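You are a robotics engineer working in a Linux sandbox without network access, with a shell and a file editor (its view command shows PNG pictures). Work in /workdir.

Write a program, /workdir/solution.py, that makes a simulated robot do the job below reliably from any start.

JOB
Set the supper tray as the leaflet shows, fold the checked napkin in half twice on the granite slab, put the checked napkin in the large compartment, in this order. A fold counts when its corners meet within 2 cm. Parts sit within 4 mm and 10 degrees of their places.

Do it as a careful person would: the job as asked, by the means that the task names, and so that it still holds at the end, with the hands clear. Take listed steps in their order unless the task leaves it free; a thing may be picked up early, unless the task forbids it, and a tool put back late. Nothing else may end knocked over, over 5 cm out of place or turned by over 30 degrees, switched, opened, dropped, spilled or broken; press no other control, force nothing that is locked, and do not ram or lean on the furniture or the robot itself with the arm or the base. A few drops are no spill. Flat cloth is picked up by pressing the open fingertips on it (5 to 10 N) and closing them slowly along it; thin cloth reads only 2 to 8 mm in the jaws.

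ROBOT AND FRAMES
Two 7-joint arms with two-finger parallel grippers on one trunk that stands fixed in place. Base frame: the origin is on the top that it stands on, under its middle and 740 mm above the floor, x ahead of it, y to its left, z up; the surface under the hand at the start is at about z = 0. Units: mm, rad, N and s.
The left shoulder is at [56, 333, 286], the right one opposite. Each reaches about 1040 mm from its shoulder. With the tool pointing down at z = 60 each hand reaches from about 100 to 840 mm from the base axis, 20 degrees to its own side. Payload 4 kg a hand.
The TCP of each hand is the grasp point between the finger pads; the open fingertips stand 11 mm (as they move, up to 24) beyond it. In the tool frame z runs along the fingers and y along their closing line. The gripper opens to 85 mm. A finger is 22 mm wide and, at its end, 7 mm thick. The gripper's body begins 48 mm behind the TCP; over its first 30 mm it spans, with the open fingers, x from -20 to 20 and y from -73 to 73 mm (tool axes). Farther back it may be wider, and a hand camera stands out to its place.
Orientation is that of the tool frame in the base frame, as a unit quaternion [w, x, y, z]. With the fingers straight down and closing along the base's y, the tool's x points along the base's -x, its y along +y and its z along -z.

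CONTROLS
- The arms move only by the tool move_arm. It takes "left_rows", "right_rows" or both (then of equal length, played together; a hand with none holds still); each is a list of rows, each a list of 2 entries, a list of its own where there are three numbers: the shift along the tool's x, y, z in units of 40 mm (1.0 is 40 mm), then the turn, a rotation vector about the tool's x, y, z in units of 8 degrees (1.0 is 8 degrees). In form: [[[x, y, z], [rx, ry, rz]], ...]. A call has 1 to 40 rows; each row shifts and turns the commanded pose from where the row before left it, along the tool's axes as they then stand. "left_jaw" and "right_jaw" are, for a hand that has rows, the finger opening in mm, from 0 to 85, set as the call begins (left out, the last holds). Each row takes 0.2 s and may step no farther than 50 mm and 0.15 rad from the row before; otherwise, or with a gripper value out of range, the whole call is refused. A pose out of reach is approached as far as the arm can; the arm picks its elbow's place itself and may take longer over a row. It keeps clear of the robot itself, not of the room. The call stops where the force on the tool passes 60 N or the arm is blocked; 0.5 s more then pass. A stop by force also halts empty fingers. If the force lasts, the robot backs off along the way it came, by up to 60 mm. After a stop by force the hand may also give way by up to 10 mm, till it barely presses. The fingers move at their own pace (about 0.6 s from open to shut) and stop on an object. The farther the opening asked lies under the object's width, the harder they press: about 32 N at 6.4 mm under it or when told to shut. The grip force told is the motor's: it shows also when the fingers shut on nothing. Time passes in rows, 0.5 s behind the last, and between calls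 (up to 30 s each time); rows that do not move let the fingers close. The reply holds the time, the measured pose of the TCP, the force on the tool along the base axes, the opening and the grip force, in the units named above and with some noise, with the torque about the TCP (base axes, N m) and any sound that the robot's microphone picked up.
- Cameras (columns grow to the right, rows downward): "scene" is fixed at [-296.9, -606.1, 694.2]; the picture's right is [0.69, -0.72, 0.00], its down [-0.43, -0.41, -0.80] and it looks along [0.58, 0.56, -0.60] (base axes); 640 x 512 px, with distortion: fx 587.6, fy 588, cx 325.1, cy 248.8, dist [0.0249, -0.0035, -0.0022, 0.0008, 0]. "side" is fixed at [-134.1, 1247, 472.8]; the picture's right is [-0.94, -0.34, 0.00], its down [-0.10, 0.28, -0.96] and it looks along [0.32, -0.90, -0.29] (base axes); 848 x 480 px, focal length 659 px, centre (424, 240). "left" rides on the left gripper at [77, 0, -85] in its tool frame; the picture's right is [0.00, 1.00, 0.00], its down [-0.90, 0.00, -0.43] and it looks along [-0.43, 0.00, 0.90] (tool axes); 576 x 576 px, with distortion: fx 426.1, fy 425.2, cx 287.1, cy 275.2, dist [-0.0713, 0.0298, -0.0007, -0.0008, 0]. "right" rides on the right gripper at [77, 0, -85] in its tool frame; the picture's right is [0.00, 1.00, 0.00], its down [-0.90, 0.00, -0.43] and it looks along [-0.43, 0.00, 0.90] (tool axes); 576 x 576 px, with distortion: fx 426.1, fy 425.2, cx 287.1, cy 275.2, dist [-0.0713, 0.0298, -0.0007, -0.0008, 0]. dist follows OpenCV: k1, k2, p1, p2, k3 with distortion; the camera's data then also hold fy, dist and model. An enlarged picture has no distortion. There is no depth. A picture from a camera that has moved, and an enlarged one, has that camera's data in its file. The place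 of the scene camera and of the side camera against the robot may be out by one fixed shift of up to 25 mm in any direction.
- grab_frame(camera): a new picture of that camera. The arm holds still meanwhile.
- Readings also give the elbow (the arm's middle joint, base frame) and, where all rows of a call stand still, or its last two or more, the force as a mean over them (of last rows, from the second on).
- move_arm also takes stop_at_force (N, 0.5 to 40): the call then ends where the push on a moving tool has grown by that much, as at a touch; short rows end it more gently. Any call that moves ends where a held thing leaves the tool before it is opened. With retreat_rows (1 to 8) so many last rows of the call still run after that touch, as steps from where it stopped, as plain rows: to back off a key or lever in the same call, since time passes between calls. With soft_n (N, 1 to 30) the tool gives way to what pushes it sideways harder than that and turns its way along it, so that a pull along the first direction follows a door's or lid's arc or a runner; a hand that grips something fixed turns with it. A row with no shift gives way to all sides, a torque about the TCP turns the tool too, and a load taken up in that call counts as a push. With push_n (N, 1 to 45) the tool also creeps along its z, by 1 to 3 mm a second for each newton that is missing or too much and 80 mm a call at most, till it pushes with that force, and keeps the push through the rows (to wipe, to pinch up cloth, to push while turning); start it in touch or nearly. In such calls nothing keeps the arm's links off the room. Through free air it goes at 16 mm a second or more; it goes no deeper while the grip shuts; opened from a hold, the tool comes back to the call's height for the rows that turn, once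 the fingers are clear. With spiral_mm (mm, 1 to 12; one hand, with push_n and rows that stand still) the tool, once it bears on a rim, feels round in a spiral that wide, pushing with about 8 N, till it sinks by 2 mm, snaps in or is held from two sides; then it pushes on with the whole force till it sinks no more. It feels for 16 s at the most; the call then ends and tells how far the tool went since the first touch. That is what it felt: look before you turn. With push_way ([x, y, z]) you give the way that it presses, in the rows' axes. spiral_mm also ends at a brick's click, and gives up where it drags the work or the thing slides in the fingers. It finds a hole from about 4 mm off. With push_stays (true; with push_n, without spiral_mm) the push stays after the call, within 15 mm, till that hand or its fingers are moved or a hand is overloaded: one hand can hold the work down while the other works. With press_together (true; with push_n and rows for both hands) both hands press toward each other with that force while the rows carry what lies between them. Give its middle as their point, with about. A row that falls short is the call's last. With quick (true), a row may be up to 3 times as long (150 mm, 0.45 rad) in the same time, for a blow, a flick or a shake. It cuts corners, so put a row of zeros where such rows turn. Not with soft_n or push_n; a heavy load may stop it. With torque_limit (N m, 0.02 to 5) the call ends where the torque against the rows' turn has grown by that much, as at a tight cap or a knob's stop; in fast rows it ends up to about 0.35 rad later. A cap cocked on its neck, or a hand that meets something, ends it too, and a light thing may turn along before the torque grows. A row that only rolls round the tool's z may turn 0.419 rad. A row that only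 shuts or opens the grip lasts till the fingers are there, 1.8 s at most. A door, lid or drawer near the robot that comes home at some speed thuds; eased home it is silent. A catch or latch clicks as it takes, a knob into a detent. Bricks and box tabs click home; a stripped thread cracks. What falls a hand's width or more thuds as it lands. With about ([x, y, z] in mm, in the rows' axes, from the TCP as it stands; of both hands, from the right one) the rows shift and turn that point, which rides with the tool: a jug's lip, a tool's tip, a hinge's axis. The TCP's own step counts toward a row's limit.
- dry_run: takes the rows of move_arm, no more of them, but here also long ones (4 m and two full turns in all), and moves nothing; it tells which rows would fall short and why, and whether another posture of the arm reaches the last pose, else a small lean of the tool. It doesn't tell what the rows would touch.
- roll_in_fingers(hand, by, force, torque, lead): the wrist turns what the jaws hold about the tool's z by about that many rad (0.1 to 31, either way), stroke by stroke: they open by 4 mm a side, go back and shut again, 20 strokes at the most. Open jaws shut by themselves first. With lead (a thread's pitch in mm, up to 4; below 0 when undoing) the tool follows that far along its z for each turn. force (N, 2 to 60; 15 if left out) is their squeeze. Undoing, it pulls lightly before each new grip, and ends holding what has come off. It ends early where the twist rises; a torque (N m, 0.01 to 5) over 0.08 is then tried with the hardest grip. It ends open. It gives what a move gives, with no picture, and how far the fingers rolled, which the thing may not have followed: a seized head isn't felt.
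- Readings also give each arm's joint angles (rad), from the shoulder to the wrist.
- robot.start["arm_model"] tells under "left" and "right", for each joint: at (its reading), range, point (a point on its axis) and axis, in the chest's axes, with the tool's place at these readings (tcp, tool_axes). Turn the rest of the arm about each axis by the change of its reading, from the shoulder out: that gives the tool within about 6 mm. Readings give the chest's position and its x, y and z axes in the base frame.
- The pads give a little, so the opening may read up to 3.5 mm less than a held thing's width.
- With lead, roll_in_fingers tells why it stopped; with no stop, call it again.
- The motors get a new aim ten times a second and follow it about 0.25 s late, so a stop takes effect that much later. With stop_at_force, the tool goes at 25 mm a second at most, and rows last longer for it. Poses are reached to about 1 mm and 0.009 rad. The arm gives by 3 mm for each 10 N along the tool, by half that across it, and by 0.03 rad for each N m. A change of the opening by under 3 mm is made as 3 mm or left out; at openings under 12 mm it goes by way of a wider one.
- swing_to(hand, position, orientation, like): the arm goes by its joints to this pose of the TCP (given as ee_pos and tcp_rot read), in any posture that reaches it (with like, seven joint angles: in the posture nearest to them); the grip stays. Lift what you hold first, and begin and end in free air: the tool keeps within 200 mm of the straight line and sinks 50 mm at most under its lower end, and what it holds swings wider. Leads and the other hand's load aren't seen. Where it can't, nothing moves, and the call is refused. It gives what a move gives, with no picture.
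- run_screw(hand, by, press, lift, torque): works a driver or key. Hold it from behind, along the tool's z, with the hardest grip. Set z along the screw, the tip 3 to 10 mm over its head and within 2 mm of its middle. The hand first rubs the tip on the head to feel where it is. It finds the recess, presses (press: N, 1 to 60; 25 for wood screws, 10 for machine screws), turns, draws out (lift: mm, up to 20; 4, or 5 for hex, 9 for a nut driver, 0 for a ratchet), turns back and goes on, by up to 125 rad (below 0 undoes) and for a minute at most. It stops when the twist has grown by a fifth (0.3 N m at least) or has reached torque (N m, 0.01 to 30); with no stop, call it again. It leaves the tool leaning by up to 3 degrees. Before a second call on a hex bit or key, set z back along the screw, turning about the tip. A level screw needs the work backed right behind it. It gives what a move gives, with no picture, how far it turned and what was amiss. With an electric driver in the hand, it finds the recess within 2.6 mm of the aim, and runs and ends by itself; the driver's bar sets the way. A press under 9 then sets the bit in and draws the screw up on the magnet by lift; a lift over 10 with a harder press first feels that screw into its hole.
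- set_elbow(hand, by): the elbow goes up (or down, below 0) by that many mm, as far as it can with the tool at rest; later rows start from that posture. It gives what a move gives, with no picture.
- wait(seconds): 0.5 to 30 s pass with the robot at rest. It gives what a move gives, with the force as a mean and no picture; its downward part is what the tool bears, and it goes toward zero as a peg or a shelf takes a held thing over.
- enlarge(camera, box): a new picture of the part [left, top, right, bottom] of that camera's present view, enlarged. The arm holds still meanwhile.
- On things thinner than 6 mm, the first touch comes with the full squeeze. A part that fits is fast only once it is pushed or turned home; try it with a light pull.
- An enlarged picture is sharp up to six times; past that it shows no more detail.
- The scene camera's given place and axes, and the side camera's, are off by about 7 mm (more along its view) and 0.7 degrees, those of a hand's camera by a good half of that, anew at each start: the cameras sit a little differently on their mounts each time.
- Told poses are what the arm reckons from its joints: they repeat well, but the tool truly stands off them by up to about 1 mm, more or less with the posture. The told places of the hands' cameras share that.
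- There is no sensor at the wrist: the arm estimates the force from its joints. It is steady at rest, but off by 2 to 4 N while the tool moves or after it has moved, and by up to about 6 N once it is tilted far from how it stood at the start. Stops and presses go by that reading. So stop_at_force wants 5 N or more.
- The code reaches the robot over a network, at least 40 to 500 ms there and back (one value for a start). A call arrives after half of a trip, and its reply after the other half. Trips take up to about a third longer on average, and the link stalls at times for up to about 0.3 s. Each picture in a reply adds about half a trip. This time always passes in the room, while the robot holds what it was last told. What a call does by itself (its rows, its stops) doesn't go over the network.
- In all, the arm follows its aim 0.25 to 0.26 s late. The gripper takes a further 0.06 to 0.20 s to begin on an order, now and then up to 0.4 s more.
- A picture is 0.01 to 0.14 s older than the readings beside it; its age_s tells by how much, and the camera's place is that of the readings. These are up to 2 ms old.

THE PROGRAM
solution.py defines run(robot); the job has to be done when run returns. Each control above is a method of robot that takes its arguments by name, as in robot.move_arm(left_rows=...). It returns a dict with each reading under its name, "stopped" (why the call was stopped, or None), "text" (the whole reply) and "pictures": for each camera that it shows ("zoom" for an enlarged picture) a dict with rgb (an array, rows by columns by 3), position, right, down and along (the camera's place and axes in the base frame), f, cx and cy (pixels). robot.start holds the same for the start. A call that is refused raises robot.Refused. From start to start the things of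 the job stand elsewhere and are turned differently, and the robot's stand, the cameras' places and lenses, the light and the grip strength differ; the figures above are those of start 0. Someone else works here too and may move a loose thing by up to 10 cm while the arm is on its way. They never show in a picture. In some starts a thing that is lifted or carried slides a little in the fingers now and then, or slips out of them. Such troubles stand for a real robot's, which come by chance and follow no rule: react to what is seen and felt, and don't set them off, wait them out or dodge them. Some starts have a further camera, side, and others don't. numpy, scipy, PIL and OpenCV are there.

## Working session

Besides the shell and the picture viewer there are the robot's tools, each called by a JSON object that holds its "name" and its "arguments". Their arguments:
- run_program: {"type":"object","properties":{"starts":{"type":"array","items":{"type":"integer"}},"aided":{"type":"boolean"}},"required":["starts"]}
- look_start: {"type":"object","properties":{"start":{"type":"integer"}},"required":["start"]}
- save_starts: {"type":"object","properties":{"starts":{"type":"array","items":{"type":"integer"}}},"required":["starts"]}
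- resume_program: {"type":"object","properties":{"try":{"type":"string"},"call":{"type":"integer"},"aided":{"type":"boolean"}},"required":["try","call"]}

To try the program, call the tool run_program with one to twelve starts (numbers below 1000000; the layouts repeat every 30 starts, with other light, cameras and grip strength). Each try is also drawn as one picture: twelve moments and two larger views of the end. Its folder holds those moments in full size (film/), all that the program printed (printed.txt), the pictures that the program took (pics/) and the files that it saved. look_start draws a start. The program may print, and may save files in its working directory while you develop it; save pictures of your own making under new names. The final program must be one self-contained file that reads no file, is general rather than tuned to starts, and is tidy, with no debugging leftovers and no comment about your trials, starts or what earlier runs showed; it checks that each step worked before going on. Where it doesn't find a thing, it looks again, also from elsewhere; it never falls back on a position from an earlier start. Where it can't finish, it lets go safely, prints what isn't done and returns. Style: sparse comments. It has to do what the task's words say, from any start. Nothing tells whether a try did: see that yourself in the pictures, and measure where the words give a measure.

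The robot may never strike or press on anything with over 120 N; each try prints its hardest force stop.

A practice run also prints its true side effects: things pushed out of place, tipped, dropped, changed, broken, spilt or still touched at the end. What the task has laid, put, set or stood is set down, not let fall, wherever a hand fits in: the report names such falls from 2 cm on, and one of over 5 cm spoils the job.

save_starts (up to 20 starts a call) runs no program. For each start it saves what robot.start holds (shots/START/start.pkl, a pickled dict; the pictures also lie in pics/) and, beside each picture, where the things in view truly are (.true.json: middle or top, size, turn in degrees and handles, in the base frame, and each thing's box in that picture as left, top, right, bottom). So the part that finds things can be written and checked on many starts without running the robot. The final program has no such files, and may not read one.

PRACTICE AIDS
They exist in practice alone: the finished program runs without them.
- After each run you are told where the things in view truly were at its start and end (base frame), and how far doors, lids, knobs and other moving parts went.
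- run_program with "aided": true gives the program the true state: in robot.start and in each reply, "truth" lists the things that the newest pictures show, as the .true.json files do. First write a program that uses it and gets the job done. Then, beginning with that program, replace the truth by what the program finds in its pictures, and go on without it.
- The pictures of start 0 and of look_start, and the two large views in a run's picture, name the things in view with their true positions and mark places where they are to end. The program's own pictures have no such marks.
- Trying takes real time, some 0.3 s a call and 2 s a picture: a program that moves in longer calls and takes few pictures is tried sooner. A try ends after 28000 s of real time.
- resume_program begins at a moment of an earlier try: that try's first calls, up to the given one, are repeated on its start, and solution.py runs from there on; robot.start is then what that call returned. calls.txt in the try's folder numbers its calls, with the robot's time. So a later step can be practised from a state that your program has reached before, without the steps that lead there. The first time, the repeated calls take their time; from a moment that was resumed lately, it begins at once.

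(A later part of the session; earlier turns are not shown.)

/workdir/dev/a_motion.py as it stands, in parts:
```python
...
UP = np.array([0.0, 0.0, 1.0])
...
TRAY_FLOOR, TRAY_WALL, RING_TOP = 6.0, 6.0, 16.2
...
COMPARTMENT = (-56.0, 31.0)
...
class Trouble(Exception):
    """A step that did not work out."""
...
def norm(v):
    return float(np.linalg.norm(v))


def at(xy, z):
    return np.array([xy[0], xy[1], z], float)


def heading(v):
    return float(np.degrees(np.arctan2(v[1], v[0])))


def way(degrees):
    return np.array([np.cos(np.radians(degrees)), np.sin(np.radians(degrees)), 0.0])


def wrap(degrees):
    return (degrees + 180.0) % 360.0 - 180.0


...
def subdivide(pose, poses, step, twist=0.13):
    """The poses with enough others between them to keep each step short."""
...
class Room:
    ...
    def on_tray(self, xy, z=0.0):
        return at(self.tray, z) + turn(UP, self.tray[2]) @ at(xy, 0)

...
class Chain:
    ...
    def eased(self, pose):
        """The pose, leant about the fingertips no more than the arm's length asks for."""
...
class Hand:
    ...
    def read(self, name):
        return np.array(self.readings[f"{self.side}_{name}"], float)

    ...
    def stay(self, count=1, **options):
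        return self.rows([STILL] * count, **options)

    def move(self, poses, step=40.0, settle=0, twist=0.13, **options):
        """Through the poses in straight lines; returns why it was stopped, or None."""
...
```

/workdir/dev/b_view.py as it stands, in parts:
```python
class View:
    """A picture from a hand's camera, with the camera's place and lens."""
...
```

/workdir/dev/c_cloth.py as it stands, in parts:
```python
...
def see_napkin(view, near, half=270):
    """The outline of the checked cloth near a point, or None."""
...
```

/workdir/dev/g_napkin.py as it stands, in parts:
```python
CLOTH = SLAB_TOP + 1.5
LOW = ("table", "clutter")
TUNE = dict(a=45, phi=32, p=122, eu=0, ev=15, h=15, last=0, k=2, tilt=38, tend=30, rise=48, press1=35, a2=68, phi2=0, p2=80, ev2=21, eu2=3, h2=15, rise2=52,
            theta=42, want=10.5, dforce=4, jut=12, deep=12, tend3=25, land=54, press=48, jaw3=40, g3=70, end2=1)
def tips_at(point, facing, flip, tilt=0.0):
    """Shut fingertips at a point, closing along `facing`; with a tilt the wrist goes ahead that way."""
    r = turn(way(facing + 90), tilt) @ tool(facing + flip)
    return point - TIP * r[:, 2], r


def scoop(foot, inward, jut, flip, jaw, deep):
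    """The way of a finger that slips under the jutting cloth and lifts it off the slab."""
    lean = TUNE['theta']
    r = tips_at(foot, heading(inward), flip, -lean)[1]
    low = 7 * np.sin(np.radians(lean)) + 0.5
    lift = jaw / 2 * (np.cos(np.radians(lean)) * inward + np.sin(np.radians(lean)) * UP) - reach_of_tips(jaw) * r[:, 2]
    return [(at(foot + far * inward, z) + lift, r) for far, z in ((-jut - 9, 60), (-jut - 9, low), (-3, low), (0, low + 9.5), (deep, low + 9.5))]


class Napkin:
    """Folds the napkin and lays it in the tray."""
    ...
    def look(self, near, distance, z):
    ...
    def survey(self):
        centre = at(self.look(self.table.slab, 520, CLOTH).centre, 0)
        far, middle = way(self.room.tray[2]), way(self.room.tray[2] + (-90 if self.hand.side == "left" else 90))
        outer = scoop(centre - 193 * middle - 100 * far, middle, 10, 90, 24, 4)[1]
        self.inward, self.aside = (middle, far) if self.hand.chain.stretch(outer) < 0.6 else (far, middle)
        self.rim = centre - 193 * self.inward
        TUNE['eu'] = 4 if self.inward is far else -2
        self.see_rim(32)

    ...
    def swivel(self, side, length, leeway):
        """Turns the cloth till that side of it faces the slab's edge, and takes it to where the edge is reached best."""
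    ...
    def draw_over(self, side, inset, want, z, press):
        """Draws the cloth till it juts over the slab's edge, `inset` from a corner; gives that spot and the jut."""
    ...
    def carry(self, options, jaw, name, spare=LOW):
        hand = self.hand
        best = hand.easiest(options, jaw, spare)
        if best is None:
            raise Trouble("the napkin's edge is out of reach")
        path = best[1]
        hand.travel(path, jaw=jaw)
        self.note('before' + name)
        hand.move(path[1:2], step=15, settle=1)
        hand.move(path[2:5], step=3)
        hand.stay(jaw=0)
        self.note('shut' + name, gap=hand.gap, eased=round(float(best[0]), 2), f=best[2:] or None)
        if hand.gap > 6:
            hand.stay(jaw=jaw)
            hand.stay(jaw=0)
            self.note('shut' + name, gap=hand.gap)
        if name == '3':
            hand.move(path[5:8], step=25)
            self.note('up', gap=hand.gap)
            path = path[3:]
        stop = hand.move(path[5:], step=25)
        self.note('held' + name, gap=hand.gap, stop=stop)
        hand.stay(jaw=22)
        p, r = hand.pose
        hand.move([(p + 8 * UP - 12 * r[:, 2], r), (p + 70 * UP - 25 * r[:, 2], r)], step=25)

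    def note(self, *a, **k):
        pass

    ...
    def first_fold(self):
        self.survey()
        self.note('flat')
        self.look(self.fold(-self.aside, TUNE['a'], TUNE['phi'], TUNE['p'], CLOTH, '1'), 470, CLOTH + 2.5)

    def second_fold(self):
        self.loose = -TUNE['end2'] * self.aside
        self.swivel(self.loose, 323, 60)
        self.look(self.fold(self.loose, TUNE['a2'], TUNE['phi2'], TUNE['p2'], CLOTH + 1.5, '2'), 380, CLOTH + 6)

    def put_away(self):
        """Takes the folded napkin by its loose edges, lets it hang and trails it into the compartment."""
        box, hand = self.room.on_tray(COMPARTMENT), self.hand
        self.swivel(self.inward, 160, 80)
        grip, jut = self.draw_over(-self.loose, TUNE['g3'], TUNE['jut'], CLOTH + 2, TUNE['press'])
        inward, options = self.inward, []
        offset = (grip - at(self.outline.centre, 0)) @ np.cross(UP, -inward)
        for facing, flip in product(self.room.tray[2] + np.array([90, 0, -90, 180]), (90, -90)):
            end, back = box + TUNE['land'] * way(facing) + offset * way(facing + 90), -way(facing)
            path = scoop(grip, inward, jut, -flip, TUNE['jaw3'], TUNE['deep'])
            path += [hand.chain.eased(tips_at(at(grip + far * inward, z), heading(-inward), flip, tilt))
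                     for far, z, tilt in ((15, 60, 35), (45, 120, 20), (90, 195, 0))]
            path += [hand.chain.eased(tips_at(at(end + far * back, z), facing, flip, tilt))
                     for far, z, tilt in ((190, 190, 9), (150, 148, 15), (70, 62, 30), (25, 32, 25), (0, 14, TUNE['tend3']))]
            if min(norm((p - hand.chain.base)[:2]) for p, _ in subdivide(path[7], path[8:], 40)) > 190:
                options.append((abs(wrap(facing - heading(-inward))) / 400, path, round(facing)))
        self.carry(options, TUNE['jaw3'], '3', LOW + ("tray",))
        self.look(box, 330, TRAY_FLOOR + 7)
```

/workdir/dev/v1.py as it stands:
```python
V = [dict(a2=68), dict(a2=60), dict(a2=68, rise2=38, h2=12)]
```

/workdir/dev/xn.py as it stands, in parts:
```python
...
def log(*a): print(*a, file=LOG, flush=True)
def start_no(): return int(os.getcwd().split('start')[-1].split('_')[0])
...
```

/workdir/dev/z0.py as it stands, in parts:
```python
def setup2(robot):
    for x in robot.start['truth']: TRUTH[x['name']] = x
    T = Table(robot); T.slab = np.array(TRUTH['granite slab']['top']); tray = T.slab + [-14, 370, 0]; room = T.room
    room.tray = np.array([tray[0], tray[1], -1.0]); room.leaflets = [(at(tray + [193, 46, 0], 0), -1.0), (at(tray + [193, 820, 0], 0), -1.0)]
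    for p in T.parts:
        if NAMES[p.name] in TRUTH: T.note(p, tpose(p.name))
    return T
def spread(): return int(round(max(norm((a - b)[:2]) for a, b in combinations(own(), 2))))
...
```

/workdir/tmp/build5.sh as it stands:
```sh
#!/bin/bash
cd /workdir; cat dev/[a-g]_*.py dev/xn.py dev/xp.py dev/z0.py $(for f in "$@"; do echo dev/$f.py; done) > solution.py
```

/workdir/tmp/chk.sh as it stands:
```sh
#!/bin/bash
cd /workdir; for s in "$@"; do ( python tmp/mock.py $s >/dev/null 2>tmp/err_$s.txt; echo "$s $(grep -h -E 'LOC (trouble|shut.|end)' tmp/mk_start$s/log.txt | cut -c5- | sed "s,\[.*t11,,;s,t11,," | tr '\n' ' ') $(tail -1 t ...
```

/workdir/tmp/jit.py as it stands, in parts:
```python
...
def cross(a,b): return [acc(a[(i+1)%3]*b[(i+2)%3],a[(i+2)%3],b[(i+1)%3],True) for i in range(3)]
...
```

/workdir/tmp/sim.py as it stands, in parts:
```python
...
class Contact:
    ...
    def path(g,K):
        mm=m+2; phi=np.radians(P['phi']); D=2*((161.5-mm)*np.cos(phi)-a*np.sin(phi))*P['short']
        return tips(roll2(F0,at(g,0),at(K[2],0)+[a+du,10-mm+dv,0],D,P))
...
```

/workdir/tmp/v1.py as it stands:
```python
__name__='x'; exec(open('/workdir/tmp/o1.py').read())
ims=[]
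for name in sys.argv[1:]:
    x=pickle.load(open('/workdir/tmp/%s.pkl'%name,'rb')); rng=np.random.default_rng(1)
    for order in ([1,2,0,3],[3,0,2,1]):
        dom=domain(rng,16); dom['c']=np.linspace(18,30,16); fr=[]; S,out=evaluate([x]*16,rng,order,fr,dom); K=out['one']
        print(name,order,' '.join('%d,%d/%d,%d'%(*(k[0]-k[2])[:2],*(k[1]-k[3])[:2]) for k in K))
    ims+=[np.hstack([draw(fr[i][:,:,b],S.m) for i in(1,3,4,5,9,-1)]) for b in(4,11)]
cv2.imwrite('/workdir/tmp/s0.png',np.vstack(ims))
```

View /workdir/tmp/m1.png

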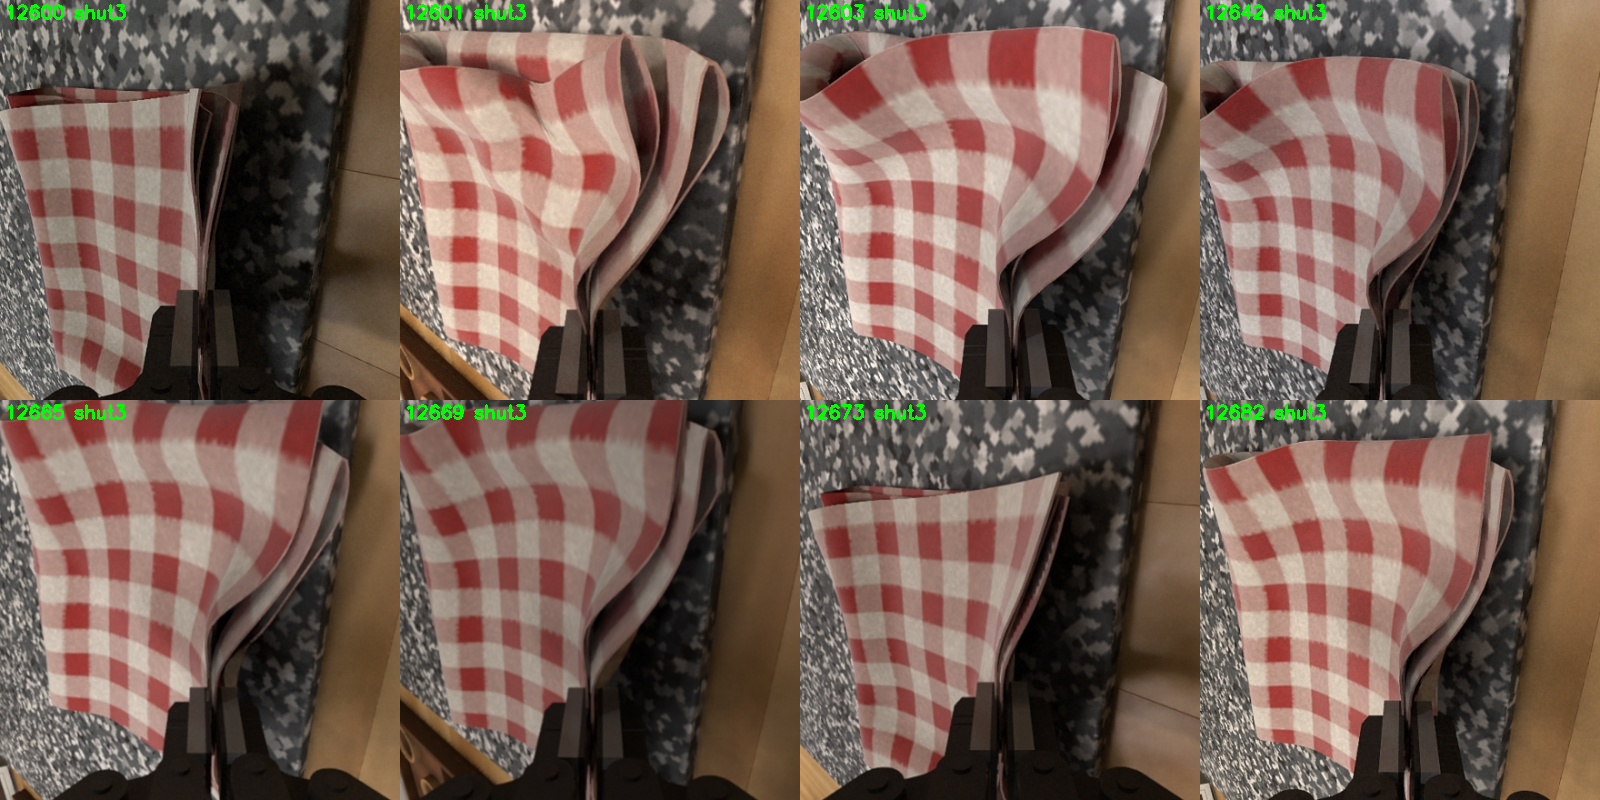

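```bash
cd /workdir && cat dev/b_view.py | sed -n 1,110p; ls tmp/*.py | tr '\n' ' '; ls runs/050_start12600/pics | head -30
```

```text
class View:
    """A picture from a hand's camera, with the camera's place and lens."""

    def __init__(self, picture, hand):
        self.hand = hand
        self.rgb = np.ascontiguousarray(picture["rgb"], np.uint8)
        axes = np.array([picture["right"], picture["down"], picture["along"]], float)
        self.told = np.array(picture["position"], float), Rotation.from_matrix(axes.T).as_matrix()
        self.focal = np.array([picture["f"], picture.get("fy", picture["f"])], float)
        self.centre = np.array([picture["cx"], picture["cy"]], float) - 0.5
        self.dist = np.array(picture.get("dist", np.zeros(5)), float)
        self.seat(hand.mount)
        self.free = np.ones(self.rgb.shape[:2], np.uint8)
        for box in hand_boxes(hand.gap)[:7]:
            corners = (np.array(list(product(*box))) - CAMERA) @ CAMERA_AXES
            self.hide(corners @ self.told[1].T + self.told[0], 9)
        self.free = cv2.erode(self.free, disc(1), borderValue=0)

    def hide(self, points, margin=4):
        """Leaves out what a convex body covers."""
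        if ((points - self.position) @ self.axes[:, 2]).min() > 5:
            hull = cv2.convexHull(self.project(points).astype(np.int32))
            cv2.fillConvexPoly(self.free, hull, 0)
            cv2.polylines(self.free, [hull], True, 0, 2 * margin)

    def seat(self, mount):
        """Corrects the told place by a shift and a turn (degrees) in the camera's axes."""
        self.position = self.told[0] + self.told[1] @ mount[:3]
        self.axes = self.told[1] @ Rotation.from_rotvec(np.radians(mount[3:])).as_matrix()

    def project(self, points):
        local = (np.asarray(points, float) - self.position) @ self.axes
        xy = local[..., :2] / np.maximum(local[..., 2:], 1.0)
        x, y = xy[..., 0], xy[..., 1]
        r2 = np.minimum(x * x + y * y, 1.6)
        k1, k2, p1, p2, k3 = self.dist
        radial = 1 + r2 * (k1 + r2 * (k2 + r2 * k3))
        bent = np.stack([x * radial + 2 * p1 * x * y + p2 * (r2 + 2 * x * x),
                         y * radial + 2 * p2 * x * y + p1 * (r2 + 2 * y * y)], axis=-1)
        return np.clip(bent * self.focal + self.centre, -9999, 9999)

    def rays(self, pixels):
        flat = ((np.asarray(pixels, float) - self.centre) / self.focal).reshape(-1, 1, 2)
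        xy = cv2.undistortPoints(flat, np.eye(3), self.dist).reshape(np.shape(pixels))
        return np.concatenate([xy, np.ones_like(xy[..., :1])], axis=-1) @ self.axes.T

    def locate(self, pixels, z):
        """Where the pixels' rays meet the level z."""
        rays = self.rays(pixels)
        return self.position + rays * ((z - self.position[2]) / np.minimum(rays[..., 2:], -1e-3))

    def sample(self, points, image=None):
        image = self.rgb if image is None else image
        pixels = self.project(points).astype(np.float32)
        return cv2.remap(image, pixels[..., 0], pixels[..., 1], cv2.INTER_LINEAR)

    def colours(self, blur=0.6):
        return cv2.GaussianBlur(self.rgb.astype(np.float32), (0, 0), blur) + 1

    def balanced(self, blur=0.6):
        """The colours as shares of the table's."""
        return self.colours(blur) / self.hand.wood

    def across(self, points, normals, axis=UP):
        """The pixels of edges that lie square to `axis`, and their normals in the picture."""
        pixels = self.project(points)
        tangents = self.project(points + np.cross(axis, normals)) - pixels
        across = tangents[:, ::-1] * [1, -1] / np.maximum(np.linalg.norm(tangents, axis=1), 1e-6)[:, None]
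        return pixels, across * np.sign(np.sum((self.project(points + normals) - pixels) * across, axis=1))[:, None]


def hues(rgb):
    """Red against green and green against blue."""
    return np.log(rgb[..., 0] / rgb[..., 1]), np.log(rgb[..., 1] / rgb[..., 2])


def wood_colour(views):
    """The commonest warm colour, which is the table's."""
    rgb = np.vstack([view.colours(1.5)[view.free > 0][::7] for view in views])
    a, b = hues(rgb)
    near = (a > 0.1) & (a < 0.6) & (b > 0.33) & (b < 1.0) & (rgb[:, 1] > 0.5 * np.percentile(rgb[:, 1], 80))
    for _ in range(4):
        near = (np.hypot(a - np.median(a[near]), b - np.median(b[near])) < 0.12) & (rgb[:, 1] > 45)
    return np.median(rgb[near], axis=0)


def grid(centre, yaw, half, step=1.0):
    """Points on the level of `centre`; rows run along `yaw`, columns across it."""
    a, b = (np.arange(-h, h + step / 2, step) for h in np.broadcast_to(half, 2))
    return centre + a[:, None, None] * way(yaw) + b[None, :, None] * way(yaw + 90)


def find_edges(view, image, pixels, across, reach):
    """Where `image` falls most steeply along each normal, and how steeply (0 where it is hidden)."""
    steps = np.arange(-reach - 2, reach + 2.1, 0.5)
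    line = (pixels[:, None] + steps[:, None] * across[:, None]).astype(np.float32)
    seen, profile = (cv2.remap(i, line[..., 0], line[..., 1], cv2.INTER_LINEAR) for i in (view.free, image))
    fall = -2 * ndimage.gaussian_filter1d(profile, 1.5, order=1, axis=1, mode="nearest")
    best = np.argmax((fall * (1 - 0.4 * (steps / (reach + 1)) ** 2))[:, 3:-3], axis=1) + 3
    rows = np.arange(len(best))
    a, b, c = (fall[rows, best + k] for k in (-1, 0, 1))
    offset = steps[best] + 0.5 * np.clip(0.5 * (a - c) / np.minimum(a - 2 * b + c, -1e-6), -1, 1)
    return pixels + offset[:, None] * across, b * seen[rows, best] * seen[:, len(steps) // 2]


def tray_edges():
    """Top edges of the rim and the rings, their normals from light to dark, and from where they show:
    1 from the light side, -1 from the dark side, 0 from both."""
tmp/an19.py tmp/b_new.py tmp/cal.py tmp/cal2.py tmp/cal_an.py tmp/crop.py tmp/fast.py tmp/flips.py tmp/g_napkin_old.py tmp/g_napkin_v2.py tmp/g_napkin_v3.py tmp/g_napkin_v4.py tmp/jit.py tmp/mc.py tmp/mc2.py tmp/mock.py tmp/mont.py tmp/mv.py tmp/o1.py tmp/o2.py tmp/opt.py tmp/reach.py tmp/reach2.py tmp/reach3.py tmp/runm.py tmp/s1.py tmp/s2.py tmp/s3.py tmp/s4.py tmp/s5.py tmp/sim.py tmp/sl.py tmp/t.py tmp/t1.py tmp/t10.py tmp/t11.py tmp/t12.py tmp/t13.py tmp/t14.py tmp/t15.py tmp/t16.py tmp/t17.py tmp/t18.py tmp/t19.py tmp/t2.py tmp/t20.py tmp/t21.py tmp/t22.py tmp/t23.py tmp/t24.py tmp/t25.py tmp/t26.py tmp/t27.py tmp/t28.py tmp/t29.py tmp/t3.py tmp/t30.py tmp/t31.py tmp/t32.py tmp/t4.py tmp/t5.py tmp/t6.py tmp/t7.py tmp/t8.py tmp/t9.py tmp/tab.py tmp/tagm.py tmp/v1.py tmp/vl.py tmp/vl2.py 000_left.json
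000_left.png
000_right.json
000_right.png
000_scene.json
000_scene.png
000_side.json
000_side.png
005_right.json
005_right.png
007_right.json
007_right.png
010_right.json
010_right.png
012_right.json
012_right.png
021_right.json
021_right.png
024_right.json
024_right.png
033_right.json
033_right.png
035_right.json
035_right.png
050_right.json
050_right.png
059_right.json
059_right.png
068_right.json
068_right.png
```

```bash
cd /workdir && cat tmp/vl2.py; cat > tmp/t33.py <<'E'
import sys; sys.path.insert(0,'/workdir/tmp')
import glob, pickle, json, types, cv2, numpy as np
src = ''.join(open(f).read() for f in sorted(glob.glob('/workdir/dev/[a-c]_*.py'))); exec(src)
def views(d):
    V = []
    with open(d + '/views.pkl', 'rb') as f:
        while True:
            try: V.append(pickle.load(f))
            except EOFError: break
    P = [p for p in sorted(glob.glob(d + '/pics/*.png')) if '/000_' not in p and p.endswith(('left.png', 'right.png'))]
    for p, v in zip(P, V):
        j = json.load(open(p[:-3] + 'json')); j['rgb'] = cv2.imread(p)[..., ::-1]
        for k in ('fx',):
            if k in j and 'f' not in j: j['f'] = j[k]
        H = types.SimpleNamespace(mount=v['mount'], gap=v['gap'], wood=v['wood'])
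        yield View(j, H), v
if __name__ == '__main__':
  for d in sys.argv[1:]:
    V, v = next((V, v) for V, v in views(d) if v['tag'] == 'flat')
    c = np.array(v['truth']['checked napkin']['centre']); O = see_napkin(V, at(c, 9.5))
    print(d, 'yaw', O.yaw, 'corners', (O.corners - c)[:, :2].round().tolist(), 'true', (np.array(v['truth']['checked napkin']['own_corners']) - c)[:, :2].round().tolist())
    for name, out in (('+x', 0), ('+y', 90), ('-x', 180), ('-y', 270)):
        s = O.sides[int(np.round(wrap(out - O.yaw) / 90)) % 4] - c
        along = s @ way(89 if out % 180 == 0 else -1); dep = s @ way(out - 1); o = np.argsort(along)
        print('  ', name, np.interp(np.arange(-150, 151, 25), along[o], dep[o]).round().astype(int) - 160)
E
python tmp/t33.py runs/050_start12600 runs/050_start12603
```

```text
exec(open('/workdir/tmp/vl.py').read())
import re, copy
def pics(run): return sorted(f for f in glob.glob(f'/workdir/runs/{run}/pics/*.png') if '/000_' not in f and 'zoom' not in f)
def tagged(run):
    tags=[l.split()[1:] for l in open(f'/workdir/runs/{run}/log.txt') if l.startswith('PIC')]
    g=pics(run)
    if run.endswith('2880'): g=g[:17]+g[18:]
    return [(' '.join(t),f,'left' if 'left' in f else 'right') for t,f in zip(tags,g)]
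def things(layout):
    T={}
    for f in glob.glob(f'/workdir/shots/{layout%30}/pics/*.true.json'):
        for t in json.load(open(f))['things']: T[t['name']]=t
    return T
def mounted(V,m):
    W=copy.copy(V); W.position=V.position+V.axes@m[:3]; W.axes=V.axes@Rotation.from_rotvec(np.radians(m[3:])).as_matrix(); return W
def edge_offsets(image,pixels,normals,reach):
    steps=np.arange(-reach-2,reach+2.01,0.5)
    line=(pixels[:,None]+steps[None,:,None]*normals[:,None]).astype(np.float32)
    prof=cv2.remap(image,line[...,0],line[...,1],cv2.INTER_LINEAR,borderValue=np.nan)
    fall=-ndimage.gaussian_filter1d(prof,1.5,order=1,axis=1,mode='nearest')*2
    ok=np.isfinite(fall).all(1); fall=np.nan_to_num(fall)
    k=np.argmax((fall*(1-0.4*(steps/(reach+1))**2))[:,3:-3],1)+3; i=np.arange(len(k))
    a,b,c=fall[i,k-1],fall[i,k],fall[i,k+1]
    return steps[k]+0.5*np.clip(0.5*(a-c)/np.minimum(a-2*b+c,-1e-6),-1,1), b*ok
def grey(V):
    g=cv2.GaussianBlur(V.rgb.astype(np.float32)[...,1],(0,0),0.6)
    return g/np.percentile(g[:380],70)
FING=np.zeros((576,576),np.uint8)
cv2.fillPoly(FING,[np.array([[0,430],[100,325],[175,325],[180,420],[130,520],[446,520],[396,420],[401,325],[476,325],[576,430],[576,576],[0,576]])],1)
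def grey(V):
    c=cv2.GaussianBlur(V.rgb.astype(np.float32),(0,0),0.6)
    g=c[...,1]-0.8*c[...,2]
    return g/np.percentile(c[:380,:,1],70)*2
runs/050_start12600 yaw 88.29864501953125 corners [[-159.0, 172.0], [-170.0, -152.0], [156.0, -168.0], [165.0, 158.0]] true [[-162.0, 172.0], [-169.0, -151.0], [154.0, -165.0], [161.0, 159.0]]
   +x [-2 -1 -1  0  3  6  9  9  6  4  3  3  3]
   +y [ 7  6  3  1  1  1 -1 -2 -5 -6 -5 -2  0]
   -x [ 7  5  2 -2 -3 -2 -3 -5 -6 -7 -4  0  1]
   -y [-5 -5 -5 -3  1  4  6  7  5  4  4  5  5]
runs/050_start12603 yaw 87.91398620605469 corners [[-161.0, 171.0], [-169.0, -153.0], [157.0, -165.0], [164.0, 161.0]] true [[-162.0, 172.0], [-169.0, -152.0], [154.0, -165.0], [161.0, 158.0]]
   +x [-1 -1 -1  0  2  6  8  9  6  3  2  2  1]
   +y [ 7  6  3  2  1  2  1 -1 -4 -4 -3  0  3]
   -x [ 6  5  1 -2 -3 -2 -3 -4 -7 -7 -4  1  3]
   -y [-5 -6 -6 -4 -1  3  5  5  3  2  2  2  2]
```

```bash
cd /workdir && python - <<'E'
s = open('dev/g_napkin.py').read()
s = s.replace("(-3, low), (0, low + 9.5)", "(-1, low), (0, low + 9.5)")
s = s.replace("        TUNE['eu'] = 4 if self.inward is far else -2\n", "        TUNE.update(dict(eu=2, ev2=14, eu2=-3, jut=14) if self.inward is far else dict(eu=-4, ev2=23, eu2=3, jut=12))\n")
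a = s.index("    def put_away(self):")
s = s[:a] + '''    def put_away(self):
        """Takes the folded napkin by its loose edges, lets it hang and trails it into the compartment."""
        box = self.room.on_tray(COMPARTMENT)
        self.swivel(self.inward, 160, 80)
        self.lay(box, self.room.tray[2] + np.array([90, 0, -90, 180]))
        self.look(box, 330, TRAY_FLOOR + 7)

    def lay(self, box, facings):
        hand = self.hand
        grip, jut = self.draw_over(-self.loose, TUNE['g3'], TUNE['jut'], CLOTH + 2, TUNE['press'])
        inward, options = self.inward, []
        offset = (grip - at(self.outline.centre, 0)) @ np.cross(UP, -inward)
        for facing, flip in product(facings, (90, -90)):
            end, back = box + TUNE['land'] * way(facing) + offset * way(facing + 90), -way(facing)
            path = scoop(grip, inward, jut, -flip, TUNE['jaw3'], TUNE['deep'])
            path += [hand.chain.eased(tips_at(at(grip + far * inward, z), heading(-inward), flip, tilt))
                     for far, z, tilt in ((15, 60, 35), (45, 120, 20), (90, 195, 0))]
            path += [hand.chain.eased(tips_at(at(end + far * back, z + box[2]), facing, flip, tilt)) for far, z, tilt in LANDINGS[TUNE['L']]]
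            if min(norm((p - hand.chain.base)[:2]) for p, _ in subdivide(path[7], path[8:], 40)) > 190:
                options.append((abs(wrap(facing - heading(-inward))) / 400, path, round(facing)))
        self.carry(options, TUNE['jaw3'], '3', LOW + ("tray",))
'''
s = s.replace("end2=1)\n", """end2=1, L=0)
LANDINGS = [((190, 190, 9), (150, 148, 15), (70, 62, 30), (25, 32, 25), (0, 14, 25)),
            ((190, 190, 0), (150, 148, 0), (80, 72, 5), (40, 40, 12), (12, 22, 22), (0, 14, 28)),
            ((190, 190, 9), (150, 150, 15), (70, 105, 25), (25, 62, 35), (5, 32, 35), (0, 14, 30))]
""")
s = s.replace("""            self.note('up', gap=hand.gap)
            path = path[3:]
""", """            self.note('up', gap=hand.gap)
            path = path[3:]
            while len(path) > 6:
                hand.move(path[5:6], step=25); self.note('mid'); path = path[1:]
""")
s = s.replace("""        if name == '3':
            hand.move(path[5:8], step=25)""", """        if name == '3' and hand.gap < 2.45:
            hand.stay(jaw=jaw)
            hand.move(path[3:0:-1] + path[:1], step=6)
            raise Trouble('missed')
        if name == '3':
            hand.move(path[5:8], step=25)""")
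open('dev/g_napkin.py', 'w').write(s)
E
cat > dev/z6.py <<'E'
SHOTS = ()
def run(robot):
    T = setup2(robot); N = Napkin(T); n = start_no()//30; log('LOC variant', start_no() % 30)
    try:
        N.first_fold(); N.note('one')
        N.second_fold(); N.note('two')
        if spread() > 35 and not os.environ.get('MOCK'): return
        N.swivel(N.inward, 160, 80)
        for i in range(4):
            TUNE.update(V[(n + i) % len(V)]); log('LOC variant', V[(n + i) % len(V)])
            box = at(N.outline.centre, 2); box += (125 - (box - N.rim) @ N.inward)*N.inward
            try: N.lay(box, [heading(-N.inward)])
            except Trouble as e: log('LOC trouble', e)
            N.look(box, 330, CLOTH + 4); N.note('end')
            if spread() > 35 and not os.environ.get('MOCK'): return
    except Trouble as e: log('LOC trouble', e)
E
echo "V = [dict(L=0, g3=70), dict(L=1, g3=70), dict(L=1, g3=55), dict(L=2, g3=62)]" > dev/v1.py; bash tmp/build5.sh z6 v1; MOCK=1 bash tmp/chk.sh 12960 12963 12961 12983| tail -12 | cut -c1-600
```

```text
12960 shut1  {'gap': 4.0, 'eased': 0.1} shut2  {'gap': 4.0, 'eased': 0.0} shut3  {'gap': 4.0, 'eased': 0.0, 'f': (-91,)} end  {'off': [69, -403], 'size': [161, 161]} shut3  {'gap': 4.0, 'eased': 0.0, 'f': (-91,)} end  {'off': [69, -403], 'size': [161, 161]} shut3  {'gap': 4.0, 'eased': 0.0, 'f': (-91,)} end  {'off': [69, -403], 'size': [161, 161]} shut3  {'gap': 4.0, 'eased': 0.0, 'f': (-91,)} end  {'off': [69, -403], 'size': [161, 161]}  
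12963 shut1  {'gap': 4.0, 'eased': 0.6} shut2  {'gap': 4.0, 'eased': 0.4} shut3  {'gap': 4.0, 'eased': 0.0, 'f': (179,)} end  {'off': [69, -403], 'size': [161, 161]} shut3  {'gap': 4.0, 'eased': 0.0, 'f': (179,)} end  {'off': [69, -403], 'size': [161, 161]} shut3  {'gap': 4.0, 'eased': 0.0, 'f': (179,)} end  {'off': [69, -403], 'size': [161, 161]} shut3  {'gap': 4.0, 'eased': 0.0, 'f': (179,)} end  {'off': [69, -403], 'size': [161, 161]}  
12983 shut1  {'gap': 4.0, 'eased': 0.18} shut2  {'gap': 4.0, 'eased': 0.0} shut3  {'gap': 4.0, 'eased': 0.0, 'f': (-91,)} end  {'off': [69, -403], 'size': [161, 161]} shut3  {'gap': 4.0, 'eased': 0.0, 'f': (-91,)} end  {'off': [69, -403], 'size': [161, 161]} shut3  {'gap': 4.0, 'eased': 0.0, 'f': (-91,)} end  {'off': [69, -403], 'size': [161, 161]} shut3  {'gap': 4.0, 'eased': 0.0, 'f': (-91,)} end  {'off': [69, -403], 'size': [161, 161]}  
12961 shut1  {'gap': 4.0, 'eased': 0.89} shut2  {'gap': 4.0, 'eased': 0.15} shut3  {'gap': 4.0, 'eased': 0.0, 'f': (179,)} end  {'off': [69, -402], 'size': [161, 161]} shut3  {'gap': 4.0, 'eased': 0.0, 'f': (179,)} end  {'off': [69, -402], 'size': [161, 161]} shut3  {'gap': 4.0, 'eased': 0.0, 'f': (179,)} end  {'off': [69, -402], 'size': [161, 161]} shut3  {'gap': 4.0, 'eased': 0.0, 'f': (179,)} end  {'off': [69, -402], 'size': [161, 161]}  
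```

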